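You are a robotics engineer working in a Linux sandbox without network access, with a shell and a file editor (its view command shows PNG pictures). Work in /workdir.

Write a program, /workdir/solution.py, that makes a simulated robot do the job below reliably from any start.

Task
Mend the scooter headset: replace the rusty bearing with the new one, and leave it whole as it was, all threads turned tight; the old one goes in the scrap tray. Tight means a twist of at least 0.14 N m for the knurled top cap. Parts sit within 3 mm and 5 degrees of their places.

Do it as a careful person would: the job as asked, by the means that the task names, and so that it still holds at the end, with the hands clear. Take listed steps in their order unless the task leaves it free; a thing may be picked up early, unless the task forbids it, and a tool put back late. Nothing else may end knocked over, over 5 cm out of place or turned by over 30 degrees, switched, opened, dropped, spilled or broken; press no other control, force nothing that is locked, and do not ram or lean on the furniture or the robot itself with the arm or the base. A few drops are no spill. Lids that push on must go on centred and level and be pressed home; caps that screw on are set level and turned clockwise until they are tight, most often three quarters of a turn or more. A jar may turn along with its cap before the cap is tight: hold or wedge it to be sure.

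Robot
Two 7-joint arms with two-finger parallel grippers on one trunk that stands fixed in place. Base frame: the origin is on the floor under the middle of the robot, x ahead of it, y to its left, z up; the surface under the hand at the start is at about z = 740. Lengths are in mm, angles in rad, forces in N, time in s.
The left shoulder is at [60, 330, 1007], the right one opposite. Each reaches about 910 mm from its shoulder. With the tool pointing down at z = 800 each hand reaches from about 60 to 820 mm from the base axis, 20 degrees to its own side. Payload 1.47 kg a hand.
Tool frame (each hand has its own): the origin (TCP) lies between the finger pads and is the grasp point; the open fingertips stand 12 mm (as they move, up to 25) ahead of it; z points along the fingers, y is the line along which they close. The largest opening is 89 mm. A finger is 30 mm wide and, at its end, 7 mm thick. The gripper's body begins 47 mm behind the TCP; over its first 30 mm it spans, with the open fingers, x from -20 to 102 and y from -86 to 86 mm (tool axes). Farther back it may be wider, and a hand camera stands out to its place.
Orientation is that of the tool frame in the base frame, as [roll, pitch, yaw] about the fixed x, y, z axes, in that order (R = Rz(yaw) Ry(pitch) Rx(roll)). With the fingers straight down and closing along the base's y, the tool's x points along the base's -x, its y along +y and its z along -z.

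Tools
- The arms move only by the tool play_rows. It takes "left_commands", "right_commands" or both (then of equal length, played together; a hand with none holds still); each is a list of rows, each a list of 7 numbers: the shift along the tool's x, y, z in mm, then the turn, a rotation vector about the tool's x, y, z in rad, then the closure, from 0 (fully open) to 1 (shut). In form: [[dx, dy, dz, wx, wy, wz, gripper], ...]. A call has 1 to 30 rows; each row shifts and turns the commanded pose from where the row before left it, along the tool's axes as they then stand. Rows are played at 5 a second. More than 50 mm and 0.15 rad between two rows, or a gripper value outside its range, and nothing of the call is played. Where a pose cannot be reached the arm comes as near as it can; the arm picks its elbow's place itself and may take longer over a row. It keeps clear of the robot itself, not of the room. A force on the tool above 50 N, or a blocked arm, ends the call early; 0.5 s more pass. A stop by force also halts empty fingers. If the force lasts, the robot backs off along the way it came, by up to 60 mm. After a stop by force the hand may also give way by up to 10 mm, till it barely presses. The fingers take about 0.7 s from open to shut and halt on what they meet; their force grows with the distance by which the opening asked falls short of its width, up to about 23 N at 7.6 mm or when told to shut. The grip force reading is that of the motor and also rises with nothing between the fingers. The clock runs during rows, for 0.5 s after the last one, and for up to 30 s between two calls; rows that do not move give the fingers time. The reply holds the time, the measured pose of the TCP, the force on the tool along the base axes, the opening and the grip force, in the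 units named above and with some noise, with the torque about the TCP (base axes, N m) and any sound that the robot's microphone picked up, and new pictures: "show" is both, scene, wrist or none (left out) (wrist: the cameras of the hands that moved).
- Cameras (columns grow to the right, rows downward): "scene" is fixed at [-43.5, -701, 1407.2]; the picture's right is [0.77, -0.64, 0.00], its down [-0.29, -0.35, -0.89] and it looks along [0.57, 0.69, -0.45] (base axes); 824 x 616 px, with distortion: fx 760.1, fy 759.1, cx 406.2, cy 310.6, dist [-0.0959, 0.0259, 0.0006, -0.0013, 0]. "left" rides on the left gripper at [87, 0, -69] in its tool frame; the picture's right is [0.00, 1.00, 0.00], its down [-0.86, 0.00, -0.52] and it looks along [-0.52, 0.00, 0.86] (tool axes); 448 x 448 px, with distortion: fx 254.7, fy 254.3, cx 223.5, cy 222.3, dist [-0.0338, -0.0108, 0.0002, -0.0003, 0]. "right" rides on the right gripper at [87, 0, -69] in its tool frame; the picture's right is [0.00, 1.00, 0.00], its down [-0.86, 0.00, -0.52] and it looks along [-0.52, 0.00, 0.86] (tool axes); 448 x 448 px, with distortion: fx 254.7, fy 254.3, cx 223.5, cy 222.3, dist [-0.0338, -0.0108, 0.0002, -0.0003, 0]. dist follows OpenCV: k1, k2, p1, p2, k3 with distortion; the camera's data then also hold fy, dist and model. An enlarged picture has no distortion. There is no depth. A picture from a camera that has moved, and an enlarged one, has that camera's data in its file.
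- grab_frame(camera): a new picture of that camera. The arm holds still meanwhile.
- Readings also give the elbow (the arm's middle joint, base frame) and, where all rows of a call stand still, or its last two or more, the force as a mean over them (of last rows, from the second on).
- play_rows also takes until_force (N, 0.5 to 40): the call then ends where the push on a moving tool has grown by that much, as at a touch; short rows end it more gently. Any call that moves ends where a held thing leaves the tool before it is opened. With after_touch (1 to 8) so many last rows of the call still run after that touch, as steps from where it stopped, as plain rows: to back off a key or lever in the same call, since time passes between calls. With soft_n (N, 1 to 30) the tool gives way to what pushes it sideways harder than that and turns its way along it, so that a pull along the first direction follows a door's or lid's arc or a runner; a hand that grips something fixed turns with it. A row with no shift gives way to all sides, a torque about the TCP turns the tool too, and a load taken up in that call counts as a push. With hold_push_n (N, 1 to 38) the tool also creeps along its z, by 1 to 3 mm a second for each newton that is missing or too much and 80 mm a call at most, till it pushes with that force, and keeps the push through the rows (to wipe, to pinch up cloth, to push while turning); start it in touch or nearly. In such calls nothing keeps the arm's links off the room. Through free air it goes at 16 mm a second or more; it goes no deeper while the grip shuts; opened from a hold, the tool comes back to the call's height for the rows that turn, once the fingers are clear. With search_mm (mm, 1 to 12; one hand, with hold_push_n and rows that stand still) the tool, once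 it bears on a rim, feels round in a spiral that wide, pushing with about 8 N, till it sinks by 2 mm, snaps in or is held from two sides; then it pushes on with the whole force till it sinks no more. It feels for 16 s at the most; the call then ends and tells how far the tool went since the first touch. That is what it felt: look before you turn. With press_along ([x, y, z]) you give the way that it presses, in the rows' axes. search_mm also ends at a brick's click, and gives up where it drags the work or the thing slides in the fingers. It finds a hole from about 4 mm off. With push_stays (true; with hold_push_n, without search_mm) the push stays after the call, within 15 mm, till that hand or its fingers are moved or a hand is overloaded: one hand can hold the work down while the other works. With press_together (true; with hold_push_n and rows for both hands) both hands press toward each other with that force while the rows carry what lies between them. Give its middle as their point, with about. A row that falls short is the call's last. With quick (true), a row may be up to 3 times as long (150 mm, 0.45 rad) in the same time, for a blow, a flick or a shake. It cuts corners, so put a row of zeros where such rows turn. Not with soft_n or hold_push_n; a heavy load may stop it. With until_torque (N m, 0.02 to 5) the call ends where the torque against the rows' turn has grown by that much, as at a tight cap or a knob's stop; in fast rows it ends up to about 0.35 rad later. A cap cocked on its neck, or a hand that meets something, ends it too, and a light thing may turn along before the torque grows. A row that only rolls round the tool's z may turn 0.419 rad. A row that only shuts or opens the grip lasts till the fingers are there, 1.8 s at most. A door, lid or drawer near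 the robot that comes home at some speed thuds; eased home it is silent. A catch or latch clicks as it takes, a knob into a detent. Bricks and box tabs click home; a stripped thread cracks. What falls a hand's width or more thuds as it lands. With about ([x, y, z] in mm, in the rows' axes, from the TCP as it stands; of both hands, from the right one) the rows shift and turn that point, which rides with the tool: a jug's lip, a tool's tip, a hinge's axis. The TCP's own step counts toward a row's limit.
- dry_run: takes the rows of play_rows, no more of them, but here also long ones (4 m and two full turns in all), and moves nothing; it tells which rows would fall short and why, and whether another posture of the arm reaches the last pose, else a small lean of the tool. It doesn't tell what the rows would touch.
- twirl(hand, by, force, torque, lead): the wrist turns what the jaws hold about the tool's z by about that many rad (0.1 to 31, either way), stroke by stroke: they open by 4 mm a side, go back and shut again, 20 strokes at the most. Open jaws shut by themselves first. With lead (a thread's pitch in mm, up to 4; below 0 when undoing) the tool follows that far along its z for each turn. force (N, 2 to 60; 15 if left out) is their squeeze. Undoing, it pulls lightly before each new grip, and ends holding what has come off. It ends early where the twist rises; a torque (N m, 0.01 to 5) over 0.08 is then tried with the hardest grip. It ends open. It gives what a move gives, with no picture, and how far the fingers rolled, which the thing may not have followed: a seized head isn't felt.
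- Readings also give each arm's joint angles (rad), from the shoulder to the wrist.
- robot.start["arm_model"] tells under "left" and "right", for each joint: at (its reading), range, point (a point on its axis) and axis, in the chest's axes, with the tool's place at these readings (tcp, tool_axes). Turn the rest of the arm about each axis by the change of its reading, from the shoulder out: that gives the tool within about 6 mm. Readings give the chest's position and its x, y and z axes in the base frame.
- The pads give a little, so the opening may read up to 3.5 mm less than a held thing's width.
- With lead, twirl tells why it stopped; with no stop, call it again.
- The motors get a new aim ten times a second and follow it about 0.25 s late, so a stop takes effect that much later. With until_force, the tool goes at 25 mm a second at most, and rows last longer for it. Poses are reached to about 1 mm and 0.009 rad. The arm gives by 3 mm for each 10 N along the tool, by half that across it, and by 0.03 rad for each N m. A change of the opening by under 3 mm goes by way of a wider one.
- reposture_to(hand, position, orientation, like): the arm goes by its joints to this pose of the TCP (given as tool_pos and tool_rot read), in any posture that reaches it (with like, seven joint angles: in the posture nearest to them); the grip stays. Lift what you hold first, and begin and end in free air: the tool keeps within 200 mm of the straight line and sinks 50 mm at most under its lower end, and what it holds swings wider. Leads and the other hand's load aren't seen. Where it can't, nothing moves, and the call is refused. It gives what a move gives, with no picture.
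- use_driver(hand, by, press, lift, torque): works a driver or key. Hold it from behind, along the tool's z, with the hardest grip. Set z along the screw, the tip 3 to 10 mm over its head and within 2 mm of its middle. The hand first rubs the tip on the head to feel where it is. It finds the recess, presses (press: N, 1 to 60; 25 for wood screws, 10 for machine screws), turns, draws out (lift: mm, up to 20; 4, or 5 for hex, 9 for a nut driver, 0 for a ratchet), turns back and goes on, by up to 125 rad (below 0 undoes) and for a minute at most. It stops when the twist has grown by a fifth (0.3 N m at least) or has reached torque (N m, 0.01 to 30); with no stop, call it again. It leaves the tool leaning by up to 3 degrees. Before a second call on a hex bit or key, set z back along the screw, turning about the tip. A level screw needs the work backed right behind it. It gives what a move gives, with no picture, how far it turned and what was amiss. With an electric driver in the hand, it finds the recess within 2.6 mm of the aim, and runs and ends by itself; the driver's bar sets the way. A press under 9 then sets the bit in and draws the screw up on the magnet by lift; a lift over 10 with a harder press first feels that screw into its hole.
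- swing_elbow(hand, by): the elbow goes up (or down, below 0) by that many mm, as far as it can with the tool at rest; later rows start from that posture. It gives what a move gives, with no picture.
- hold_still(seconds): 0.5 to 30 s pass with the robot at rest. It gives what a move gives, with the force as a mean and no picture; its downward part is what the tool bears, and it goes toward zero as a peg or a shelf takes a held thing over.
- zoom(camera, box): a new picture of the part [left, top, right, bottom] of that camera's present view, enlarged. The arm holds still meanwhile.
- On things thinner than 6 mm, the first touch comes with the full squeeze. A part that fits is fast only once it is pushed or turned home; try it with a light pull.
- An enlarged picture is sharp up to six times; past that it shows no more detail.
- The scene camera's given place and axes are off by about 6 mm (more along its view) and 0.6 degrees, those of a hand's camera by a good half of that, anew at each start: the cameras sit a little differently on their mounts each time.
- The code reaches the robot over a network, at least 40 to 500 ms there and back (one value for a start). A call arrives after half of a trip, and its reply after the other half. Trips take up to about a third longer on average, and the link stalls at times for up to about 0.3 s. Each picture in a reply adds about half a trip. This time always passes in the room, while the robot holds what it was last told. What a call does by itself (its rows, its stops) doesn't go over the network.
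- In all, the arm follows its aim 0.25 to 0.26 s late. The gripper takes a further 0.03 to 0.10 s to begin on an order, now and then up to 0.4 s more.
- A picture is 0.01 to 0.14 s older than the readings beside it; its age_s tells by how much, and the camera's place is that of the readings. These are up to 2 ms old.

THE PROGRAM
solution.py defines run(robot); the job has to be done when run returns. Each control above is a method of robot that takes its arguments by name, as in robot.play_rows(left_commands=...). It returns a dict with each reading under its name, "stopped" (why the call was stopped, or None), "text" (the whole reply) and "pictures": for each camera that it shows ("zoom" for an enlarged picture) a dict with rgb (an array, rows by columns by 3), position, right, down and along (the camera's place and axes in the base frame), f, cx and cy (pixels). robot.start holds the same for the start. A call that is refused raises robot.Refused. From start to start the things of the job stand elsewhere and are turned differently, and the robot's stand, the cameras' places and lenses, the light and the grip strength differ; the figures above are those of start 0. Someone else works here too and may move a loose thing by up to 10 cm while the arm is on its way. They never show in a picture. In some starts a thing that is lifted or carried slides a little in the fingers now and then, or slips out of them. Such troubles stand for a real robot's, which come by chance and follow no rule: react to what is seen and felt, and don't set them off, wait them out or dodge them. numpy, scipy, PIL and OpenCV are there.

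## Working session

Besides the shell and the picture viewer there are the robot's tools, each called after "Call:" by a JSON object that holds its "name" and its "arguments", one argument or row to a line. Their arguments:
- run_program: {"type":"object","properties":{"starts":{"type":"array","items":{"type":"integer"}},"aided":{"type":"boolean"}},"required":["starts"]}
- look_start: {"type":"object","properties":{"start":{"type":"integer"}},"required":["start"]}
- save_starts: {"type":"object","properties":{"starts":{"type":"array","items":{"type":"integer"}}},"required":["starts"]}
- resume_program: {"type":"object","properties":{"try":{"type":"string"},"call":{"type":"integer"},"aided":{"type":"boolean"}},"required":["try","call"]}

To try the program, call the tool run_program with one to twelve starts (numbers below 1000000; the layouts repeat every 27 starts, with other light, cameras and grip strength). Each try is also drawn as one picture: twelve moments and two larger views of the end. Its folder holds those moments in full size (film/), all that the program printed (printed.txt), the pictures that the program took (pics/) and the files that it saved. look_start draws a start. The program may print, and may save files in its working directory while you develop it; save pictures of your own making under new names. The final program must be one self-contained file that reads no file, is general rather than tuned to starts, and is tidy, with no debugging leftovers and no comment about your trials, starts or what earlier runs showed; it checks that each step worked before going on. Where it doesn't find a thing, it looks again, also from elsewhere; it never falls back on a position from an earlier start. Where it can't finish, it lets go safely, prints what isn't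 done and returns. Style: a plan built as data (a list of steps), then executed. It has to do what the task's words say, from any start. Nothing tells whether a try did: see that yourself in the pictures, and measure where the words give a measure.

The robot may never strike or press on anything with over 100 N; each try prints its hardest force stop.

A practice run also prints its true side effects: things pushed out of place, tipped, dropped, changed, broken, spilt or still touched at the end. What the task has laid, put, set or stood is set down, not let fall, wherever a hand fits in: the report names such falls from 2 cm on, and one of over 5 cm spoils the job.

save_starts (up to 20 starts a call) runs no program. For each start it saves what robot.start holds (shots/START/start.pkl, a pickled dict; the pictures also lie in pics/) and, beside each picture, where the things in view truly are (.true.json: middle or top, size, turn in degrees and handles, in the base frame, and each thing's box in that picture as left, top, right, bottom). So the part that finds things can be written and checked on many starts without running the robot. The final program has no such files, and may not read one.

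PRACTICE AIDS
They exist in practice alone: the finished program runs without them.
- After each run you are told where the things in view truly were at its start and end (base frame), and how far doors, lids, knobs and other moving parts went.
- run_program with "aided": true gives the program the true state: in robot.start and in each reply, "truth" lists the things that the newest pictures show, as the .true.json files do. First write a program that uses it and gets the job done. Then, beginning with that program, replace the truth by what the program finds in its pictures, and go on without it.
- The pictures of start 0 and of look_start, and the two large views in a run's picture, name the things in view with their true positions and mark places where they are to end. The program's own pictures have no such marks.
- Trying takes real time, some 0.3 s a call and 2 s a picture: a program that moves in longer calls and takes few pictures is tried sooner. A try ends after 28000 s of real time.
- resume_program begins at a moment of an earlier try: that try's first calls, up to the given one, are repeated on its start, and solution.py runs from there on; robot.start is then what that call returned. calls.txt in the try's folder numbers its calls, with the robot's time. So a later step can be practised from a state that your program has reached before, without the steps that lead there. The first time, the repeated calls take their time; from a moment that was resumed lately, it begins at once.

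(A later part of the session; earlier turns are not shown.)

```bash
cd /workdir && sed -n 900,1404p main.py
```

```text
        for rise, side, slant, turn in product(rises, (0, 60, -60, 130, -130, 220), (0, 0.3, 0.8), (0, -30, -60, -90, 30)):
            if slant == 0 and (side or size > 150):
                continue
            heading = bench.front + turn
            place = Place(hold, target + rise * UP + side * bench.frame[0] - slant * (rise + 137) * unit(heading), heading)
            position, axes = place.pose
            sight = position + axes @ self.hand.eye - target
            if abs(sight @ axes[:, 1]) < 0.65 * abs(sight @ axes @ self.hand.eye_axes[:, 2]):
                line = np.array([[*(target + share * sight), 0] for share in np.arange(0.15, 1, 0.07)])
                hidden = 0 if size > 150 or target[2] > bench.top[2] else max(0, 24 - bench.room(line, scooter))
                options.append(Option(0.4 * rise + 0.5 * abs(side) + 90 * slant + 0.3 * abs(turn) + 15 * hidden, place))
        return self.go_to_best(options) and self.hand.look_at(target, size)

    def likely_places(self, part):
        """Yields where the part was last, and then whatever looks like it from there outward."""
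        bench = self.bench
        last = bench.lying[part].middle if part in bench.lying else None
        sweep = [bench.spot(side, back) for side in (ROW, -110, 380) for back in range(-530, 700, 240)]
        sweep.sort(key=lambda spot: apart(spot, bench.spot(ROW, 0) if last is None else last))
        if last is not None:
            yield last
            sweep.insert(0, at_height(last, bench.board))
        tried = [rest.middle for other, rest in bench.lying.items() if other is not part and part is CAP]
        for spot in sweep:
            self.hand.set_opening(OPEN)
            view = self.inspect(spot, 340, (170, 260, 350))
            for _, guess in (spots(view, part, spot + min(part.height, 22) * UP, 230)[:3] if view else ()):
                if all(apart(guess, other) > 20 for other in tried):
                    tried.append(guess)
                    yield guess

    def locate(self, part):
        """Finds out where and how a loose part lies."""
        bench = self.bench
        known = bench.lying.get(part)
        self.ease_arm()
        self.hand.set_opening(part.hold.width + part.hold.play if known and known.sure else OPEN)
        for guess in self.likely_places(part):
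            for _ in range(3):
                ground = bench.ground(guess)
                view = self.inspect(at_height(guess, ground + part.height), 100, (40, 100, 180, 270))
                rest = view and make_out(view, part, at_height(guess, ground + part.height), ground)
                if rest is None:
                    break
                if known and known.sure and apart(rest.middle, known.middle) < 6 and rest.axis[2] < -0.9 and part is not CAP:
                    rest = rest._replace(axis=UP, sure=True)
                if apart(rest.middle, guess) < 9 and bench.ground(rest.middle) == ground:
                    bench.lying[part] = rest
                    return rest
                guess = rest.middle
        raise Mishap(f'the {part.name} is not to be found')

    def find_new_bearing(self):
        self.bench.stand = self.locate(NEW).middle - NEW.body / 2 * UP

    def sight_steerer(self, view):
        """Follows the steerer's top, as the scooter gives a little in its chocks."""
        for span in (4, 14):
            top, share = fit_circles(view, self.bench.top, STEERER_EDGES, span, 0)
            if share > 0.5:
                self.bench.top = at_height(top, self.bench.top[2])
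                return

    def shows_on_top(self, part):
        """Whether the part is seen at its seat."""
        bench = self.bench
        if part is CAP:
            self.travel(Place(RING, bench.seat(CAP) + 30 * UP, bench.front))
            top, share = fit_circles(self.hand.look_at(bench.seat(CAP), 85), bench.seat(CAP), CAP.edges, 4, 8)
            return share > 0.3 and apart(top, bench.top) < 3
        self.travel(Place(RING, bench.top + 50 * unit(bench.rear) + 30 * UP, bench.front))
        view = self.hand.look_at((bench.seat(part) + bench.top) / 2, 90)
        self.sight_steerer(view)
        near_side = unit(bench.rear + np.arange(-60, 61, 5.0))
        face = bench.seat(part) + np.linspace(part.band[0] + 0.7, part.band[1] - 0.7, 4)[:, None, None] * near_side
        return view.sample(view.likeness(part.colour), face).mean() > 0.45

    def see_in_hand(self, part):
        """Measures how the part sits in the fingers."""
        hand = self.hand
        expected = hand.point(part.hold) + part.grip * UP
        view = hand.look_at(expected, 85)
        top, share = fit_circles(view, expected, part.edges, 6, 8)
        if share < 0.3:
            raise Mishap(f'the {part.name} does not sit right in the fingers')
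        self.offset = (top - hand.point(part.hold)) @ hand.axes
        return view

    def held_top(self, part):
        return self.hand.point(part.hold) + self.hand.axes @ self.offset

    def holding_at(self, part, top, heading):
        """The place that has the held part's top centre at top."""
        place = Place(part.hold, top, heading)
        return place.moved(-place.axes @ self.offset)

    # ------------------------------------------------------------ loose parts

    def grips(self, part, rest, failed):
        """The ways to take a loose part. The note is the lean at which to lay it down again, if it must be."""
        bench, tilt = self.bench, angle_between(rest.axis, UP)
        level = not 20 < tilt < 160
        along = rest.axis if not level else rest.lugs
        headings = range(-140, 215, 10) if along is None else [in_wrist_range(bearing_of(along) + turn) for turn in (0, 180)]
        if level:
            width = part.hold.width
            depth = part.grip if tilt < 90 or part is CLAMP else part.body - 1.2
            point = rest.middle + (part.body / 2 - depth) * UP
        else:
            lugs_out = part is CLAMP and abs(rest.lugs[2]) < 0.7
            width = part.hold.width + (LUGS if lugs_out else 0)
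            point = rest.middle - 5 * UP + (LUGS / 2 * at_height(rest.lugs, 0) if lugs_out else 0)
        for heading, lean, play in product(headings, LEANS, (18, 10)):
            hold = corner_hold(width, lean, play) if level else Hold(width, lean, 0, play)
            sense = -np.sign(lean + 0.1) if level else np.sign(rest.axis @ unit(heading))
            after = lean + sense * min(tilt, 90 if part is CLAMP else TOPPLE)
            lugs_back = part is not CLAMP or rest.lugs @ unit(heading) < 0
            if rest.sure and lean == part.hold.lean and lugs_back:
                cost, after = 0, None
            elif tilt > 20 and LEAN_LIMITS[0] <= after <= LEAN_LIMITS[1]:
                cost = 150 + 0.3 * abs(after - 20)
            else:
                cost, after = 400 + 0.5 * abs(lean - 20), lean
            place = Place(hold, point, heading)
            cost += 0.3 * abs(heading - bench.front) + 5 * (18 - play)
            cost += 250 * sum(apart(point, other.point) < 10 and abs(heading - other.heading) < 25 and lean == other.hold.lean
                              for other in failed)
            yield Option(cost, place, -35 * UP, after)
            if lean >= 45:
                yield Option(cost + 40, place, 80 * place.axes[:, 2], after)

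    def close_on(self, part, place, slack=0):
        """Comes to the place with the open fingers round the part and takes hold of it, if it can."""
        hand = self.hand
        if hand.move(place, step=10, until_force=7):
            return False
        hand.trim(place)
        return hand.grasp(part, place.hold, slack)

    def pick_up(self, part):
        """Takes a loose part; if it lies awkwardly, lays it down in a better way until it can be taken well."""
        hand, bench, failed = self.hand, self.bench, []
        for _ in range(8):
            rest = self.locate(part)
            option = self.go_to_best(self.grips(part, rest, failed), but=part)
            if option is None:
                raise Mishap(f'the {part.name} is out of reach')
            hand.open_for(option.place.hold)
            if not self.close_on(part, option.place, slack=0 if option.note is None else 15):
                failed.append(option.place)
                hand.open_for(option.place.hold)
                hand.move(option.place.moved(-option.way_in), step=15)
                continue
            del bench.lying[part]
            if hand.shift(-option.way_in, step=5, until_force=12):
                raise Mishap(f'the {part.name} is caught on something')
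            if option.note is None:
                return
            heading = bench.front
            laid = Place(option.place.hold._replace(lean=option.note), np.zeros(3), 0).axes @ option.place.axes.T
            if part is CLAMP and (laid @ rest.axis)[2] > 0.9:
                heading = in_wrist_range(bench.rear - bearing_of(laid @ rest.lugs))
            self.lay_down(option.note, heading)
        raise Mishap(f'the {part.name} cannot be taken up')

    def lay_down(self, lean, heading, distance=0):
        """Lowers the held part on a free spot, about that distance from the bay, and lets go.

        Tells how high the pinch was over the board then.
        """
        hand, bench, part = self.hand, self.bench, self.hand.load
        hold, bay, options = hand.hold._replace(lean=lean, play=18), bench.bay(), []
        wanted = part.hold.width / 2 + (35 if part in (CAP, CLAMP) else 20)
        for side, back in product((ROW, ROW - 35, ROW + 35), range(-280, 470, 20)):
            spot = bench.spot(side, back, 4)
            room = bench.room_at(spot)
            if room > wanted - 12 and not bench.in_tray(spot) and (apart(spot, bay) > 65 or not distance):
                cost = (abs(side - ROW) + 0.15 * abs(apart(spot, bay) - distance) + 4 * max(0, wanted - room)
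                        + strain(Place(part.hold, spot, bench.front)))
                for turn in (0, -25, 25, -50, 50, -90, 90):
                    place = Place(hold, spot, heading + turn)
                    balls = arm_outline(place)
                    place = place.moved((bench.board + 0.5 - (balls[:, 2] - balls[:, 3])[:FINGER_BALLS].min()) * UP)
                    balls = arm_outline(place)[FINGER_BALLS:]
                    place = place.moved(max(0, bench.board + 3 - (balls[:, 2] - balls[:, 3]).min()) * UP)
                    options.append(Option(cost + 0.5 * abs(turn), place, (place.point[2] - bench.board - 50) * UP))
        option = self.go_to_best(options)
        if option is None:
            raise Mishap(f'there is no room for the {part.name}')
        hand.move(option.place, step=3, until_force=2.5)
        point = hand.point(hold)
        bench.lying[part] = Rest(point)
        hand.set_opening(hand.opening + hold.play)
        hand.shift(45 * UP, step=15)
        return point[2] - bench.board

    def carry_down(self):
        """Takes the held part from over the headset down into the bay."""
        hand, bench = self.hand, self.bench
        if hand.point(hand.hold)[2] > bench.board + 200:
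            self.travel(Place(hand.hold, bench.bay(), bench.front))

    def put_aside(self, part):
        """Takes the part off and lays it in the row; the first go farthest, so that none is carried over another."""
        bench = self.bench
        self.take(part)
        self.carry_down()
        height = self.lay_down(part.hold.lean, bench.front, 40 * len(bench.stack) + 30)
        bench.lying[part] = bench.lying[part]._replace(sure=abs(height - part.height + part.grip) < 4)
        self.locate(part)

    def scrap(self, part):
        hand, bench = self.hand, self.bench
        self.take(part)
        self.carry_down()
        for _ in range(4):
            middle = at_height(bench.tray.mean(0), bench.ground(bench.tray.mean(0)) + part.height)
            option = self.go_to_best(
                Option(0.3 * abs(heading - bench.front),
                       Place(part.hold._replace(play=12), middle - part.grip * UP, heading), -80 * UP)
                for heading in range(-140, 215, 10))
            corners = option and tray_corners(hand.look(), bench.tray.mean(0), 200)
            if corners is None:
                self.find_tray()
                continue
            bench.tray = corners
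            if apart(corners.mean(0), middle) < 12:
                break
        else:
            raise Mishap('the scrap tray cannot be made out')
        middle, heading = at_height(bench.tray.mean(0), middle[2]), option.place.heading
        self.see_in_hand(part)
        hand.move(self.holding_at(part, middle + 30 * UP, heading))
        touched = hand.move(self.holding_at(part, middle - 7 * UP, heading), step=3, until_force=2.5)
        if not touched or abs(self.held_top(part)[2] - middle[2]) > 4:
            hand.shift(45 * UP)
            raise Mishap(f'the {part.name} did not come to stand in the tray')
        bench.lying[part] = Rest(middle - part.body / 2 * UP)
        hand.open_for(option.place.hold)
        hand.shift(85 * UP, step=15)
        corners = tray_corners(hand.look(), bench.tray.mean(0), 200)
        if corners is None:
            self.find_tray()
        else:
            bench.tray = corners
        seen = fit_circles(hand.look_at(middle, 100), middle, part.edges, 8, 4)[1] > 0.3
        if not (seen and bench.in_tray(middle) or bench.in_tray(self.locate(part).middle)):
            raise Mishap(f'the {part.name} is not in the tray')

    # ------------------------------------------------------------ the stack

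    def take(self, part):
        """Gets the part into the hand from wherever it is."""
        if part not in self.bench.stack:
            self.pick_up(part)
            self.see_in_hand(part)
        elif part is CAP:
            self.unscrew_cap()
        else:
            self.pull_off(part)

    def lift_off(self, part, hold):
        """Draws the held part up off the steerer; False if it sticks."""
        hand, bench = self.hand, self.bench
        height = max(bench.top[2] + part.height - part.grip + 12, hand.point(hold)[2])
        clear = Place(hold, at_height(bench.top, height), hand.heading)
        for _ in range(5):
            if not hand.move(clear, step=5, until_force=8):
                if part in bench.stack:
                    bench.stack.remove(part)
                return True
            if hand.force[2] < -20:
                break
        return False

    def pull_off(self, part):
        hand, bench = self.hand, self.bench
        self.ease_arm()
        heading = in_wrist_range(self.clamp_heading() + 180) if part is CLAMP else bench.front
        if not self.shows_on_top(part):
            raise Mishap(f'the {part.name} is not on top of the stack')
        hand.open_for(part.hold)
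        self.travel(Place(part.hold, bench.top + 25 * UP, heading))
        place = Place(part.hold, bench.seat(part) - part.grip * UP, heading)
        for _ in range(2):
            if self.close_on(part, place):
                break
            place = place.moved(math.copysign(0.8, hand.opening - part.hold.width) * UP)
            hand.open_for(part.hold)
        else:
            raise Mishap(f'the fingers did not close on the {part.name}')
        if not self.lift_off(part, part.hold):
            raise Mishap(f'the {part.name} sticks on the steerer')

    def thread_on(self, part, heading):
        """Lowers the held part over the steerer, or the cap into it, till it is seated."""
        hand, bench = self.hand, self.bench
        for _ in range(3):
            hand.move(self.holding_at(part, bench.top + (part.height + 6) * UP, heading))
            view = self.see_in_hand(part)
            if part is not CAP:
                self.sight_steerer(view)
            if part is CLAMP:
                heading = hand.heading + wrap(bench.rear - lug_heading(view, self.held_top(part)))
            mouth = bench.top + part.height * UP
            place = self.holding_at(part, mouth + 3 * UP, heading)
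            hand.move(place)
            hand.trim(place, 0.5)
            hand.move(self.holding_at(part, mouth - 9 * UP, heading), step=2, until_force=3.5)
            if self.held_top(part)[2] < mouth[2] - (4 if part is CAP else 5):
                break
        else:
            raise Mishap(f'the {part.name} does not go on')
        if part is CAP:
            return
        for _ in range(6):
            hand.move(self.holding_at(part, bench.seat(part) - 3 * UP, heading), step=4, until_force=6)
            if self.held_top(part)[2] < bench.seat(part)[2] + 1.8 or hand.force[2] > 12:
                break
        if self.held_top(part)[2] > bench.seat(part)[2] + 4.5:
            raise Mishap(f'the {part.name} does not go down to its seat')

    def bring(self, part, heading):
        """Takes the part and puts it on the steerer, still held."""
        hand, bench = self.hand, self.bench
        self.take(part)
        if hand.point(part.hold)[2] < bench.board + 200:
            self.travel(Place(part.hold, bench.bay(), bench.front))
        else:
            self.see_in_hand(part)
        self.travel(Place(part.hold, at_height(bench.top, bench.carry_height(part)), heading))
        self.thread_on(part, heading)
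        bench.stack.append(part)

    def leave_headset(self, hold):
        """Opens the fingers and rises clear of the steerer."""
        hand, bench = self.hand, self.bench
        hand.open_for(hold)
        hand.shift(max(bench.carry_height(PURPLE) + 4 - hand.point(hold)[2], 1) * UP, step=20)

    def fit(self, part):
        self.bring(part, self.bench.front)
        self.leave_headset(part.hold)
        if not self.shows_on_top(part):
            raise Mishap(f'the {part.name} is not seen at its seat')
        if part is CLAMP and abs(wrap(self.clamp_heading() - self.bench.rear)) > 3.2:
            raise Mishap('the bar clamp is not in line with the scooter')

    # ------------------------------------------------------------ the cap

    def turn_cap(self, height, end, **limit):
        """Turns about the steerer to that heading, following the thread from that height."""
        hand = self.hand
        start = Place(CAP.hold, at_height(self.bench.top, height), hand.heading)
        rise = THREAD_PITCH * (end - start.heading) / 360
        way = path([start, start.moved(rise * UP)._replace(heading=end)], 40)
        return hand.follow([place.pose for place in way], **limit)

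    def regrip_cap(self, height, heading):
        hand = self.hand
        hand.open_for(CAP.hold)
        place = Place(CAP.hold, at_height(self.bench.top, height), heading)
        hand.move(place.moved(UP), place)
        hand.trim(place, 1.2)
        if not hand.grasp(CAP, CAP.hold):
            raise Mishap('the fingers did not close on the top cap')

    def come_round_cap(self):
        hand, bench = self.hand, self.bench
        self.ease_arm()
        hand.open_for(CAP.hold)
        self.travel(Place(CAP.hold, bench.seat(CAP) + 16 * UP, self.cap_heading(0)))
        if hand.move(Place(CAP.hold, bench.seat(CAP) - (CAP.grip - 1) * UP, self.cap_heading(0)), step=10, until_force=8):
            raise Mishap('something is in the way of the fingers at the top cap')

    def unscrew_cap(self):
        hand, bench = self.hand, self.bench
        lowest = bench.seat(CAP)[2] - CAP.grip
        self.come_round_cap()
        for stroke in range(30):
            self.regrip_cap(lowest + min(stroke * THREAD_PITCH * STROKE / 360, 4.5), self.cap_heading(-STROKE / 2))
            self.turn_cap(hand.point(CAP.hold)[2], self.cap_heading(STROKE / 2))
            if not hand.shift(20 * UP, step=2, until_force=5 + max(0, hand.force[2])):
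                bench.stack.remove(CAP)
                return
        raise Mishap('the top cap does not come off')

    def screw_on_cap(self):
        hand, bench = self.hand, self.bench
        start, end = self.cap_heading(STROKE / 2), self.cap_heading(-STROKE / 2)
        lowest = bench.seat(CAP)[2] - CAP.grip
        if CAP in bench.stack:
            self.come_round_cap()
            self.regrip_cap(lowest + 2, start)
        else:
            self.bring(CAP, start)
        height = hand.point(CAP.hold)[2] - 0.5
        for _ in range(24):
            if self.turn_cap(height, end, until_torque=0.12):
                break
            height = max(height - THREAD_PITCH * STROKE / 360, lowest)
            self.regrip_cap(height, start)
        else:
            raise Mishap('the top cap does not get tight')
        self.regrip_cap(lowest, start)
        slack = hand.twist
        for _ in range(15):
            self.turn_cap(lowest, hand.heading - 3)
            if hand.twist - slack > 2.2 * TIGHT:
                break
        twist = hand.twist - slack
        hand.open_for(CAP.hold)
        hand.move(Place(CAP.hold, at_height(bench.top, lowest + 1), self.cap_heading(0)))
        self.leave_headset(CAP.hold)
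        if twist < 1.3 * TIGHT:
            raise Mishap('the top cap is not tight')

    def check_headset(self):
        bench = self.bench
        if abs(wrap(self.clamp_heading() - bench.rear)) > 4.5:
            raise Mishap('the bar clamp has turned')
        top, share = fit_circles(self.hand.look_at(bench.seat(CAP), 85), bench.seat(CAP), CAP.edges, 3, 8)
        if share < 0.3 or top[2] > bench.seat(CAP)[2] + 5:
            raise Mishap('the top cap does not sit down on the clamp')

    # ------------------------------------------------------------ after a mishap

    def recover(self):
        """Gets the hand empty and clear of the work, and notes where the part in hand has ended."""
        hand, bench = self.hand, self.bench
        if bench is None:
            return
        part, point = hand.load or hand.lost, hand.point(hand.hold)
        at_headset = apart(point, bench.top) < 20
        on_steerer = at_headset and abs(hand.opening - STEERER_WIDTH) < 2 and point[2] < bench.top[2] + 1
        if hand.lost and hand.closure == 1 and hand.opening > 4 and not on_steerer:
            hand.load, hand.load_width, hand.lost = part, hand.opening, None
        if hand.load and (not at_headset or self.lift_off(part, hand.hold)):
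            self.carry_down()
            self.lay_down(hand.hold.lean, bench.front)
            return
        if at_headset:
            self.leave_headset(corner_hold(COVER.hold.width, hand.hold.lean))
        else:
            hand.set_opening(max(hand.opening, hand.hold.width + hand.hold.play))
            if point[2] < bench.top[2]:
                hand.shift(30 * UP, step=5, until_force=10)
        if part:
            hand.lost = part
            on_stack = point[2] > bench.board + 200 and self.shows_on_top(part)
            bench.stack = [other for other in bench.stack if other is not part] + [part] * int(on_stack)
            if not on_stack:
                bench.lying[part] = Rest(at_height(point, bench.ground(point) + part.height / 2))
            hand.lost = None

    def withdraw(self):
        self.travel(Place(RING, self.bench.spot(130, 120, BOARD_DROP + 130), self.bench.front))
        self.hand.set_opening(OPEN)


# ---------------------------------------------------------------- the plan

Step = namedtuple('Step', 'words action things', defaults=((),))
UPPER_RINGS = (CLAMP, PURPLE, GOLD, COVER, BLUE)
PLAN = [
    Step('move the left arm out of the way', Job.rest_left_arm),
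    Step('find the headset', Job.find_headset),
    Step('find the scrap tray', Job.find_tray),
    Step('find the new bearing', Job.find_new_bearing),
    Step('unscrew the top cap and put it aside', Job.put_aside, (CAP,)),
    Step('measure the open headset', Job.calibrate, (CLAMP,)),
    *[Step(f'take off the {part.name}', Job.put_aside, (part,)) for part in UPPER_RINGS],
    Step('put the rusty bearing in the scrap tray', Job.scrap, (OLD,)),
    *[Step(f'fit the {part.name}', Job.fit, (part,)) for part in (NEW, *reversed(UPPER_RINGS))],
    Step('screw the top cap on tight', Job.screw_on_cap),
    Step('check the headset', Job.check_headset),
    Step('take the hand away', Job.withdraw),
]
TRIES = 6


def carry_out(job, step, after_mishap=False):
    """Tries the step until it works; tells the last trouble if it never does."""
    last = None
    for _ in range(TRIES):
        try:
            if after_mishap:
                job.recover()
            step.action(job, *step.things)
            return None
        except (Mishap, job.robot.Refused) as trouble:
            after_mishap, last = True, trouble
    return last


def run(robot):
    job = Job(robot)
    for number, step in enumerate(PLAN):
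        trouble = carry_out(job, step)
        if trouble:
            if job.bench:
                carry_out(job, PLAN[-1], after_mishap=True)
            print(f'Stopped because {trouble}. Not done:', '; '.join(left.words for left in PLAN[number:-1]))
            return
    print('The headset is mended.')
```

```bash
cd /workdir && cat dev.py && cat lg.py && cat shots.py && cat scen_drop.py; nproc
```

```text
# ================= development harness =================
import pickle, sys, traceback, time
SHOTS, LOG, TRUTH = [], [], {}
def _callers():
    f = sys._getframe(2); out = []
    while f is not None:
        n = f.f_code.co_name
        if isinstance(f.f_locals.get('self'), Job) and n not in ('_go', 'travel', 'go_to_best'):
            p = f.f_locals.get('part'); out.append(n + (':' + p.name.split()[0] if isinstance(p, Part) else ''))
        f = f.f_back
    return '<'.join(out[:2])
def r1(v): return np.round(np.array(v, float), 1).tolist()
class Spy:
    def __init__(s, robot): s.r = robot; s.start = robot.start; s.Refused = robot.Refused; s.n = 0; s.t = 0; s.state = robot.start
    def __getattr__(s, name):
        fn = getattr(s.r, name)
        def call(**kw):
            s.n += 1; who = _callers(); r = fn(**kw)
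            for t in r.get('truth') or []: TRUTH[t['name']] = t
            if 'right_tool_pos' in r:
                s.state = r; s.t = r['t']; h = JOB[0].hand if JOB else None
                R = Rotation.from_euler('xyz', r['right_tool_rot']).as_matrix()
                extra = [l[:160] for l in r['text'].split('\n') if not l.startswith(('left_', 'right_', 'chest', 't:', 'right joints allow', 'left joints allow', 'truth'))]
                LOG.append(f"{s.n} t{s.t} {who} {name if name != 'play_rows' else len(kw['right_commands'])} { {k: round(v, 2) for k, v in kw.items() if k.startswith(('until', 'hold', 'soft'))} or ''} p{r['right_tool_pos']} h{bearing_of(R[:, 1]) + 90:.1f} w{r['right_grip_width']} F{r.get('right_mean force', r['right_ft_force'])} T{r['right_wrist_torque'][2]} q{np.round(r['right_joint angles'], 2).tolist()} {extra or ''}")
            elif name == 'dry_run' and 'fall short' in r['text']: LOG.append(f'{s.n} DRY {r["text"][:200]}')
            for k, p in (r.get('pictures') or {}).items():
                q = dict(p); q['rgb'] = cv2.imencode('.png', p['rgb'])[1]
                SHOTS.append(dict(tag=who, n=s.n, pic=q, pos=s.state['right_tool_pos'], rot=s.state['right_tool_rot'], truth=r.get('truth'), mount=JOB[0].hand.mount.copy(), top=JOB[0].bench and JOB[0].bench.top))
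                LOG.append(f"{s.n} PIC {len(SHOTS) - 1} {who}")
            return r
        return call
JOB = []
def _spy(name, fmt):
    fn = globals()[name]
    def wrapped(*a):
        out = fn(*a); LOG.append(f'      {name} {fmt(a, out)}'); return out
    globals()[name] = wrapped
_spy('fit_circles', lambda a, o: f'{np.round(o[0], 2).tolist()} d{r1(o[0] - a[1])} share {o[1]:.2f}')
_spy('spots', lambda a, o: f'{a[1].name} ' + ' '.join(f'{r1(p)}:{s:.2f}' for s, p in o[:4]))
_spy('make_out', lambda a, o: o and f'{a[1].name} {r1(o.middle)} axis{r1(o.axis)} lugs{o.lugs is not None and r1(o.lugs)} sure {o.sure}')
_spy('solve_mount', lambda a, o: f'{np.round(o[0][:3], 2)} {np.round(np.degrees(o[0][3:]), 2)} {np.round(o[1], 2)} miss {o[2]:.2f}')
_spy('lug_heading', lambda a, o: f'{o:.1f}')
_spy('tray_corners', lambda a, o: None if o is None else f'{r1(o.mean(0))} {r1([apart(o[0], o[1]), apart(o[1], o[2])])}')
_best = Job.go_to_best
def _go(self, options, but=None):
    t = time.process_time(); o = _best(self, options, but)
    LOG.append(f'      option {o and (round(o.cost), r1(o.place.hold), r1(o.place.point), round(o.place.heading), r1(o.way_in), o.note and round(o.note))} cpu {time.process_time() - t:.1f}'); return o
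Job.go_to_best = _go
_init = Job.__init__
def _job_init(self, robot): _init(self, robot); JOB.append(self)
Job.__init__ = _job_init
_minit = Mishap.__init__
def _mishap(self, *a):
    _minit(self, *a); n = JOB[0].robot.n
    LOG.append(f'!!! {a[0]}'); print(f'  ! call {n} t{JOB[0].robot.t} {_callers()}: {a[0][:90]}')
Mishap.__init__ = _mishap
_run = run
def run(robot):
    spy = Spy(robot)
    try: _run(spy)
    except Exception: print(traceback.format_exc()[-900:])
    finally:
        print('calls', spy.n, 'pics', len(SHOTS), 't', spy.t)
        open('log.txt', 'w').write('\n'.join(LOG) + '\n'); pickle.dump(SHOTS, open('shots.pkl', 'wb'))
import sys,re
run,a,b=sys.argv[1],int(sys.argv[2]),int(sys.argv[3]); on=False
for l in open(f'runs/{run}/log.txt'):
    m=re.match(r'(\d+) ',l)
    if m: on=a<=int(m.group(1))<=b
    if on:
        l=l.replace('np.float64','').replace("'until_force': ",'uf').replace("'until_torque': ",'ut').replace(' (right hand)','').replace('the force on the tool changed by as much as was asked','FORCE')
        l=re.sub(r"; the commanded pose now.*",'',l)
        if len(sys.argv)<5: l=re.sub(r' q\[[^]]*\]','',l)
        print(l.rstrip()[:230].replace(', ',','))
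import sys, pickle, glob, cv2
from PIL import Image, ImageDraw
def sheet(items,out,cols=5,size=380):
    rows=(len(items)+cols-1)//cols
    W=Image.new('RGB',(cols*size,rows*size))
    for n,(t,a) in enumerate(items):
        im=Image.fromarray(a); im=im.resize((size,int(size*im.height/im.width)),Image.LANCZOS); ImageDraw.Draw(im).text((3,3),t,fill=(255,255,0))
        W.paste(im,((n%cols)*size,(n//cols)*size))
    W.save(out)
def load(run):
    S=pickle.load(open(f'runs/{run}/shots.pkl','rb'))
    for s in S:
        if s['pic']['rgb'].ndim<3: s['pic']['rgb']=cv2.imdecode(s['pic']['rgb'],1)
    return S
if __name__=='__main__':
    S=load(sys.argv[1])
    if len(sys.argv)==2: print([(i,s['tag'][:24]) for i,s in enumerate(S)])
    else:
        idx=eval(sys.argv[2]); sheet([(f"{i} {S[i]['tag']}",S[i]['pic']['rgb']) for i in idx],'view/a.png',*(map(int,sys.argv[3:])))

# ---- practice scenario: let parts fall and photograph them
import random
NAMES = {CAP: 'knurled top cap', CLAMP: 'orange bar clamp', PURPLE: 'purple headset spacer', GOLD: 'gold headset spacer', COVER: 'black dust cover', BLUE: 'blue centring ring', OLD: 'rusty bearing', NEW: 'new bearing'}
def fall(self, part):
    hand = self.hand
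    rnd = random.Random(int(hand.position[0] * 1000) + len(self.lying))
    self.take(part)
    spot = self.free_spot(part) if len(self.lying) < 7 else self.beside_scooter(120, rnd.uniform(0, 300), 10)
    h = self.carry_height(part)
    self.travel(part, at_height(hand.point(part), h), self.front)
    way = [tool_pose(part, at_height(spot, h), self.front), tool_pose(part, at_height(spot, self.board + 90), self.front)]
    rows = hand.rows_through(way, 40)
    k = rnd.randint(2, len(rows) - 2)
    hand.load = None; hand.closure = 0.0
    rows = rows[:k] + [r[:6] + [0.0] for r in rows[k:k + 2]]
    hand.play(rows[:k + 1]); at = hand.point(part); hand.play(hand.still(5))
    self.robot.grab_frame(camera='scene')
    side = lambda p: (self.top[0] - p[0], self.top[1] - p[1])
    s, b = side(at); self.travel(RING, self.beside_scooter(np.clip(s, 135, 170), np.clip(b, -280, 400), 170), self.front)
    hand.look_at(at_height(at, self.board), 320)
    t = TRUTH[NAMES[part]]; c = np.array(t['centre'])
    s, b = side(c); self.travel(RING, self.beside_scooter(np.clip(s, 135, 170), np.clip(b, -280, 400), 150), self.front)
    hand.look_at(c, 100)
    t = TRUTH[NAMES[part]]; c = np.array(t['centre'])
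    LOG.append(f'FALL {part.name} from {r1(side(at))} h{at[2] - self.board:.0f} to {r1(side(c))} z{c[2] - 752:.0f} size {t["size"]} yaw {t.get("yaw")} { {k: v for k, v in t.items() if k not in ("name", "centre", "size", "yaw", "box")} }')
    self.lying[part] = at_height(c, c[2] + 5)
def dry(self):
    h = self.hand
    for pose in (tool_pose(RING, self.beside_scooter(150, 0, 50), 90), tool_pose(RING, np.array([250, -330, 790.]), 0), tool_pose(RING, np.array([950, 100, 790.]), 0)):
        r = self.robot.dry_run(right_commands=h.rows_through([pose], 400)[:30]); LOG.append('DRY ' + repr({k: v for k, v in r.items() if k != 'truth'})[:900])
Job.fall = fall; Job.dry = dry
PLAN[:] = PLAN[:4] + [Step('dry', dry, ()), Step('cap', fall, (CAP,)), PLAN[5]] + [Step('fall', fall, (p,)) for p in UPPER_RINGS + (OLD, NEW)]
# notes (mm)
board top 752; steerer top 1057; cap 1046-1072 (head 14, D38, pitch 1, free after ~3.5 turns), clamp 1018-1058 D40 lugs -y,
purple 1008.5-1018 D36, gold 998.7-1008.5, cover 988-999 D48, blue 983-992 D37, bearing 977-986 D42; new bearing on stand foot 762; tray floor 756, rim 777, 130x100
right arm does all, tool(heading,45) camera up, sharp pad corner at tool (-15,0,tip(w)); left wall ~Y0+530 (left forearm bulges ~130)
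opening only w+12 gives a harmless 'held thing left the tool' stop later; w+18 fine
main.py = program, dev.py = debug harness; cat both > solution.py for tests
2
```

```bash
cd /workdir && cp solution.py fallback_v2.py && cat main.py dev.py > solution.py
```

```text
(no output)
```

Call:
{"name": "run_program", "arguments": {
  "starts": [0]
}}

```text
start 0: the program ran to its end; ended at 661 s after 298 calls; force stops 0; side effects: none; picture: runs/018_start0/film.png
truly, at the start (base frame, mm): new bearing middle [311.0, 166.0, 766.0], turned -90.0 degrees; black dust cover middle [471.0, 16.0, 993.0], turned -90.0 degrees; gold headset spacer middle [471.0, 16.0, 1004.0], turned -90.0 degrees; purple headset spacer middle [471.0, 16.0, 1013.0], turned -90.0 degrees; orange bar clamp middle [471.0, 11.0, 1038.0], turned -90.0 degrees; knurled top cap middle [471.0, 16.0, 1059.0], turned -90.0 degrees; rusty bearing middle [471.0, 16.0, 981.0], turned -90.0 degrees; scrap tray top [450.0, 174.0, 756.0], turned -149.0 degrees; teal scooter middle [471.0, -194.0, 906.0], turned -90.0 degrees
truly, at the end (base frame, mm): new bearing middle [311.0, 166.0, 766.0], turned -90.0 degrees; black dust cover middle [322.0, -62.0, 757.0], turned -89.0 degrees; gold headset spacer middle [321.0, -343.0, 757.0], turned -90.0 degrees; purple headset spacer middle [320.0, 95.0, 757.0], turned -90.0 degrees; orange bar clamp middle [323.0, -268.0, 772.0], turned -90.0 degrees; knurled top cap middle [318.0, 276.0, 765.0], turned 17.0 degrees; rusty bearing middle [451.0, 175.0, 760.0], turned -179.0 degrees; scrap tray top [450.0, 175.0, 756.0], turned -149.0 degrees; scrap tray middle [450.0, 175.0, 764.0], turned 31.0 degrees; teal scooter middle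 [471.0, -193.0, 906.0], turned -90.0 degrees
  ! call 285 t645.4 ease_arm<locate:new: the arm fell short of its aim
  ! call 287 t648.2 ease_arm<locate:new: the arm fell short of its aim
  ! call 289 t650.8 ease_arm<locate:new: the arm fell short of its aim
  ! call 290 t651.9 ease_arm<locate:new: the arm fell short of its aim
  ! call 291 t653.0 ease_arm<locate:new: the arm fell short of its aim
  ! call 292 t654.1 ease_arm<locate:new: the arm fell short of its aim
  ! call 293 t655.1 withdraw: the arm fell short of its aim
  ! call 294 t656.3 withdraw: the arm fell short of its aim
  ! call 295 t657.4 withdraw: the arm fell short of its aim
  ! call 296 t658.6 withdraw: the arm fell short of its aim
  ! call 297 t659.6 withdraw: the arm fell short of its aim
  ! call 298 t660.7 withdraw: the arm fell short of its aim
Stopped because the arm fell short of its aim. Not done: fit the new bearing; fit the centring ring; fit the dust cover; fit the gold spacer; fit the purple spacer; fit the bar clamp; screw the top cap on tight; check the headset
calls 298 pics 34 t 660.7
```

```bash
cd /workdir && python3 lg.py 018_start0 0 70 q
```

```text
1 t1.8 rest_left_arm reposture_to  p[381.7,-87.8,1205.9] h180.0 w88.7 F[-0.8,0.8,1.0] T-0.02 q[0.61,-0.15,0.03,1.51,0.0,1.78,-2.5]
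2 t4.0 find_headset reposture_to  p[400.3,-156.8,1227.6] h90.0 w88.7 F[-0.3,-0.4,0.1] T0.01 q[0.05,-0.42,-0.04,1.92,0.77,1.62,-1.51]
3 t5.3 find_headset 2  p[400.4,-156.6,1227.4] h90.1 w88.7 F[0.04,-0.12,-0.31] T0.01 q[0.05,-0.42,-0.04,1.92,0.77,1.62,-1.51]
4 t6.8 find_headset 3  p[399.9,-157.3,1228.8] h90.1 w88.7 F[-0.2,-0.31,-0.27] T0.01 q[0.05,-0.42,-0.04,1.91,0.77,1.62,-1.51]
5 PIC 0 find_headset
6 t9.3 find_headset 5  p[508.8,-147.4,1209.5] h89.6 w88.7 F[0.36,-0.09,0.22] T0.01 q[0.07,-0.08,-0.05,1.64,0.78,1.56,-1.54]
7 PIC 1 find_headset
8 t12.1 find_headset 7  p[470.8,0.5,1145.8] h90.1 w88.7 F[0.01,0.46,0.11] T-0.01 q[0.23,-0.13,0.17,1.89,0.81,1.15,-1.43]
9 PIC 2 find_headset
      spots top cap [475.5,19.3,1055.9]:0.96
      fit_circles [471.84,17.26,1075.0] d[-3.6,-2.0,19.1] share 0.75
10 t14.8 calibrate:top<find_headset 5  p[473.4,10.2,1133.9] h90.1 w88.7 F[0.09,-0.26,0.02] T0.02 q[0.24,-0.1,0.18,1.9,0.82,1.12,-1.44]
11 t16.3 calibrate:top<find_headset 3  p[472.3,10.7,1123.7] h90.0 w88.7 F[-0.17,0.26,-0.09] T-0.01 q[0.25,-0.1,0.18,1.93,0.83,1.09,-1.45]
12 PIC 3 calibrate:top<find_headset
13 t19.1 calibrate:top<find_headset 6  p[471.2,20.7,1117.9] h90.0 w88.7 F[-0.21,-0.12,0.13] T0.01 q[0.31,0.04,0.29,1.64,0.29,1.26,-1.04]
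14 PIC 4 calibrate:top<find_headset
15 t23.6 calibrate:top<find_headset 15  p[474.7,17.1,1118.1] h-9.8 w88.7 F[0.27,-0.23,-0.28] T0.01 q[0.38,0.05,0.45,1.63,-0.33,1.28,1.06]
16 PIC 5 calibrate:top<find_headset
17 t26.3 calibrate:top<find_headset 6  p[465.1,18.2,1124.7] h-15.0 w88.7 F[0.09,0.19,0.08] T0.0 q[0.43,-0.07,0.53,1.88,-0.78,1.14,1.5]
18 PIC 6 calibrate:top<find_headset
19 t29.9 calibrate:top<find_headset 10  p[474.6,18.9,1117.6] h40.3 w88.7 F[-0.18,-0.05,0.12] T0.0 q[0.49,-0.06,0.2,1.79,0.02,1.06,-0.02]
20 PIC 7 calibrate:top<find_headset
      fit_circles [471.79,17.01,1075.79] d[-0.1,-0.2,0.8] share 0.65
      fit_circles [471.49,19.19,1076.38] d[-0.4,1.9,1.4] share 0.65
      fit_circles [474.6,14.54,1079.38] d[2.8,-2.7,4.4] share 0.56
      fit_circles [469.41,15.25,1075.2] d[-2.4,-2.0,0.2] share 0.70
      fit_circles [472.32,16.77,1075.11] d[0.5,-0.5,0.1] share 0.77
      solve_mount [-1.12  1.52  5.98] [-0.01 -0.09  0.13] [ 470.14   16.62 1070.55] miss 0.73
      fit_circles [470.54,17.02,1068.17] d[0.4,0.4,-2.4] share 0.73
      fit_circles [470.5,15.83,1068.7] d[0.4,-0.8,-1.9] share 0.59
      fit_circles [472.41,16.38,1074.19] d[2.3,-0.2,3.6] share 0.51
      fit_circles [469.7,16.66,1069.48] d[-0.4,0.0,-1.1] share 0.69
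      fit_circles [469.35,16.05,1069.52] d[-0.8,-0.6,-1.0] share 0.75
      solve_mount [-1.36  1.33  5.51] [-0.01 -0.08  0.11] [ 470.2    16.82 1070.48] miss 0.84
      fit_circles [470.19,17.06,1069.56] d[-0.0,0.2,-0.9] share 0.74
      fit_circles [470.04,16.61,1070.76] d[-0.2,-0.2,0.3] share 0.56
      fit_circles [469.34,16.95,1070.16] d[-0.9,0.1,-0.3] share 0.56
      fit_circles [469.75,16.81,1070.49] d[-0.4,-0.0,0.0] share 0.69
      fit_circles [469.44,16.4,1069.98] d[-0.8,-0.4,-0.5] share 0.75
      solve_mount [-1.66  1.02  4.06] [ 0.01 -0.06  0.07] [ 469.89   17.04 1071.51] miss 0.11
21 t35.3 clamp_heading<find_headset 12  p[469.4,10.9,1124.3] h89.8 w88.7 F[-0.07,-0.05,0.21] T-0.01 q[0.55,-0.12,-0.09,1.94,0.79,1.06,-1.43]
22 PIC 8 clamp_heading<find_headset
      lug_heading -89.8
23 t38.4 find_tray 8  p[360.8,-51.1,1144.4] h90.2 w88.7 F[-0.41,-0.11,0.0] T-0.01 q[0.51,-0.54,-0.08,2.27,0.73,1.14,-1.36]
24 PIC 9 find_tray
      tray_corners [446.6,171.1,776.5] [101.5,133.2]
26 t42.6 inspect<likely_places:new 11  p[319.0,-22.8,940.4] h90.2 w88.7 F[0.08,0.35,-0.61] T0.01 q[0.68,-0.42,-0.02,2.72,1.16,0.65,-1.8]
      option (95,[88.7,45.0,-15.0,0.0],[320.1,-25.7,921.5],90,[0.0,0.0,0.0],None) cpu 0.1
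27 PIC 10 inspect<likely_places:new
      spots new bearing [308.7,171.4,760.5]:0.86
29 t47.1 inspect<locate:new 12  p[307.4,174.7,821.9] h90.3 w88.7 F[-0.01,-0.07,-0.27] T0.0 q[0.86,0.36,0.25,2.17,1.87,0.28,-2.29]
      option (16,[88.7,45.0,-15.0,0.0],[308.7,171.4,800.5],90,[0.0,0.0,0.0],None) cpu 0.1
30 PIC 11 inspect<locate:new
      spots new bearing [310.7,165.4,760.5]:0.57
      fit_circles [309.9,167.05,768.08] d[-0.8,1.7,7.6] share 0.85
      make_out new bearing [309.8,167.4,766.0] axis[0.0,0.0,1.0] lugsFalse sure True
31 t49.6 come_round_cap<unscrew_cap 3  p[307.5,174.6,822.1] h90.3 w56.2 F[0.15,-0.16,-0.11] T0.01 q[0.86,0.36,0.25,2.17,1.86,0.28,-2.29]
32 t54.3 come_round_cap<unscrew_cap 19  p[473.2,17.9,1111.8] h40.2 w56.2 F[-0.2,0.03,-0.08] T0.02 q[0.42,-0.07,0.27,1.82,0.03,1.04,-0.02]
33 t56.5 come_round_cap<unscrew_cap 5 {uf8} p[471.3,18.6,1090.0] h40.6 w56.2 F[0.15,-0.03,-0.17] T0.01 q[0.42,-0.07,0.28,1.88,0.03,0.98,-0.02]
34 t59.5 regrip_cap<unscrew_cap 11  p[473.3,17.0,1090.1] h-19.8 w56.2 F[0.14,0.08,0.09] T0.02 q[0.47,0.09,0.38,1.66,-0.38,1.28,1.28]
35 t61.0 regrip_cap<unscrew_cap 3  p[473.5,16.3,1088.7] h-19.8 w56.2 F[-0.04,-0.33,-0.2] T0.02 q[0.47,0.09,0.38,1.65,-0.37,1.29,1.27]
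36 t62.9 regrip_cap<unscrew_cap 3  p[473.4,15.8,1088.9] h-19.7 w37.7 F[-0.16,-0.67,0.17] T-0.03 q[0.47,0.09,0.38,1.65,-0.37,1.3,1.27]
37 t67.3 turn_cap<unscrew_cap 18  p[470.0,18.9,1089.7] h100.2 w37.7 F[-0.35,-5.08,1.59] T-0.06 q[0.37,0.08,0.21,1.67,0.31,1.27,-1.24]
38 t69.2 unscrew_cap<take:top 13 {uf(6.59)} p[469.9,18.9,1089.7] h100.2 w37.7 F[0.2,-3.8,-0.3] T0.0 q[0.37,0.08,0.21,1.67,0.31,1.27,-1.24] ["stopped in row 5: FORCE
39 t70.4 unscrew_cap<take:top 2  p[469.9,18.9,1089.7] h100.2 w37.7 F[-0.05,-3.75,0.12] T0.01 q[0.37,0.08,0.21,1.67,0.31,1.27,-1.24]
40 t72.3 regrip_cap<unscrew_cap 3  p[469.6,21.0,1089.6] h100.2 w55.5 F[0.14,-0.61,0.09] T-0.02 q[0.38,0.08,0.22,1.66,0.31,1.27,-1.24]
41 t76.9 regrip_cap<unscrew_cap 19  p[472.1,14.9,1089.9] h-19.7 w55.5 F[0.11,-0.05,-0.23] T-0.01 q[0.45,0.08,0.39,1.67,-0.36,1.28,1.27]
42 t78.4 regrip_cap<unscrew_cap 3  p[472.2,15.6,1089.1] h-19.7 w55.5 F[0.19,-0.33,-0.18] T0.02 q[0.46,0.09,0.39,1.66,-0.36,1.29,1.27]
43 t80.3 regrip_cap<unscrew_cap 3  p[472.2,15.8,1089.2] h-19.8 w38.0 F[0.05,0.28,-0.23] T0.02 q[0.46,0.09,0.39,1.66,-0.38,1.29,1.28]
44 t84.8 turn_cap<unscrew_cap 18  p[470.8,18.2,1089.8] h100.2 w38.0 F[-0.02,-5.14,0.82] T-0.04 q[0.35,0.08,0.23,1.66,0.32,1.28,-1.24]
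45 t86.4 unscrew_cap<take:top 13 {uf(5.82)} p[470.8,18.2,1089.8] h100.4 w38.0 F[0.1,-3.9,-0.7] T-0.03 q[0.35,0.08,0.23,1.66,0.32,1.28,-1.24] ["stopped in row 4: FORCE
46 t87.7 unscrew_cap<take:top 2  p[470.4,18.3,1089.8] h100.4 w38.0 F[0.01,-5.25,0.19] T0.03 q[0.35,0.08,0.23,1.66,0.31,1.28,-1.24]
47 t89.9 regrip_cap<unscrew_cap 3  p[470.3,18.2,1089.8] h100.5 w55.6 F[0.0,-0.19,0.15] T-0.01 q[0.35,0.08,0.23,1.66,0.31,1.27,-1.25]
48 t94.6 regrip_cap<unscrew_cap 19  p[472.7,18.5,1088.6] h-20.0 w55.6 F[0.04,-0.14,-0.04] T0.01 q[0.45,0.1,0.4,1.65,-0.37,1.3,1.28]
49 t96.1 regrip_cap<unscrew_cap 3  p[472.9,16.9,1089.4] h-19.5 w55.6 F[0.42,-0.09,0.15] T-0.02 q[0.45,0.08,0.4,1.66,-0.37,1.28,1.27]
50 t98.0 regrip_cap<unscrew_cap 3  p[472.5,15.9,1089.7] h-19.7 w37.1 F[0.05,-1.46,0.06] T0.01 q[0.45,0.08,0.4,1.66,-0.38,1.28,1.28]
51 t102.5 turn_cap<unscrew_cap 18  p[470.7,18.4,1090.0] h100.0 w37.1 F[-0.05,-6.44,0.24] T-0.01 q[0.35,0.08,0.23,1.66,0.32,1.28,-1.24]
52 t104.2 unscrew_cap<take:top 13 {uf(5.24)} p[470.3,18.4,1090.0] h100.1 w37.1 F[-0.2,-1.1,0.1] T-0.02 q[0.35,0.08,0.23,1.66,0.32,1.28,-1.24] ["stopped in row 4: FORCE
53 t105.4 unscrew_cap<take:top 2  p[470.4,18.4,1090.0] h100.1 w37.1 F[0.14,0.04,-0.01] T0.03 q[0.35,0.08,0.23,1.66,0.32,1.28,-1.24]
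54 t107.1 regrip_cap<unscrew_cap 3  p[470.4,18.4,1090.0] h100.1 w56.2 F[-0.18,-0.18,0.15] T-0.01 q[0.35,0.08,0.23,1.66,0.32,1.28,-1.24]
55 t111.8 regrip_cap<unscrew_cap 19  p[472.9,16.3,1090.1] h-19.9 w56.2 F[0.22,-0.23,-0.03] T-0.02 q[0.44,0.09,0.41,1.66,-0.37,1.29,1.28]
56 t113.7 regrip_cap<unscrew_cap 3  p[472.9,15.9,1089.6] h-19.9 w37.8 F[0.03,-0.06,0.22] T0.02 q[0.44,0.09,0.41,1.66,-0.37,1.29,1.28]
57 t118.3 turn_cap<unscrew_cap 18  p[469.8,18.2,1090.3] h100.5 w37.8 F[0.33,-4.8,0.3] T-0.01 q[0.35,0.08,0.24,1.66,0.31,1.28,-1.24]
58 t120.0 unscrew_cap<take:top 13 {uf(5.3)} p[470.1,18.3,1090.3] h100.6 w37.8 F[-0.2,-3.9,0.5] T-0.06 q[0.35,0.09,0.24,1.66,0.31,1.28,-1.24] ["stopped in row 4: FORCE
59 t121.3 unscrew_cap<take:top 2  p[470.1,18.3,1090.3] h100.6 w37.8 F[-0.3,-4.69,0.43] T0.03 q[0.35,0.09,0.24,1.66,0.31,1.28,-1.24]
60 t123.5 regrip_cap<unscrew_cap 3  p[470.0,18.2,1090.3] h100.7 w55.6 F[-0.24,-0.36,-0.38] T0.0 q[0.34,0.08,0.24,1.66,0.31,1.28,-1.24]
61 t128.1 regrip_cap<unscrew_cap 19  p[472.5,17.9,1089.5] h-20.1 w55.6 F[0.01,-0.16,0.22] T-0.01 q[0.44,0.09,0.42,1.66,-0.37,1.28,1.29]
62 t129.6 regrip_cap<unscrew_cap 3  p[472.4,17.6,1089.6] h-19.6 w55.6 F[0.27,-0.25,-0.15] T-0.03 q[0.44,0.09,0.42,1.65,-0.38,1.29,1.28]
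63 t131.1 regrip_cap<unscrew_cap 3  p[472.7,16.2,1090.7] h-19.6 w55.6 F[0.0,0.22,0.26] T-0.03 q[0.44,0.09,0.41,1.65,-0.37,1.29,1.27]
64 t132.8 regrip_cap<unscrew_cap 3  p[472.8,15.9,1090.8] h-19.7 w37.9 F[0.1,-0.59,0.31] T-0.02 q[0.44,0.09,0.41,1.65,-0.37,1.3,1.27]
65 t137.3 turn_cap<unscrew_cap 18  p[469.3,18.6,1091.2] h100.0 w37.9 F[0.05,-4.37,1.21] T-0.04 q[0.35,0.08,0.24,1.66,0.31,1.27,-1.24]
66 t138.9 unscrew_cap<take:top 13 {uf(6.21)} p[469.6,18.7,1091.2] h100.1 w37.9 F[0.2,-3.3,-0.7] T0.05 q[0.35,0.08,0.24,1.66,0.31,1.27,-1.24] ["stopped in row 4: FORCE
67 t140.2 unscrew_cap<take:top 2  p[469.6,18.7,1091.2] h100.1 w37.9 F[0.27,-4.02,-0.02] T0.0 q[0.35,0.08,0.24,1.66,0.31,1.27,-1.24]
68 t142.2 regrip_cap<unscrew_cap 3  p[469.5,18.7,1091.2] h100.3 w55.6 F[0.01,-0.26,0.06] T-0.01 q[0.34,0.08,0.24,1.66,0.31,1.27,-1.24]
69 t146.9 regrip_cap<unscrew_cap 19  p[471.9,17.5,1089.4] h-19.6 w55.6 F[0.05,0.19,-0.39] T0.02 q[0.44,0.08,0.42,1.66,-0.37,1.28,1.28]
70 t148.5 regrip_cap<unscrew_cap 3  p[472.7,16.8,1090.5] h-20.0 w55.6 F[-0.26,0.2,0.31] T-0.02 q[0.44,0.09,0.42,1.64,-0.37,1.3,1.28]
```

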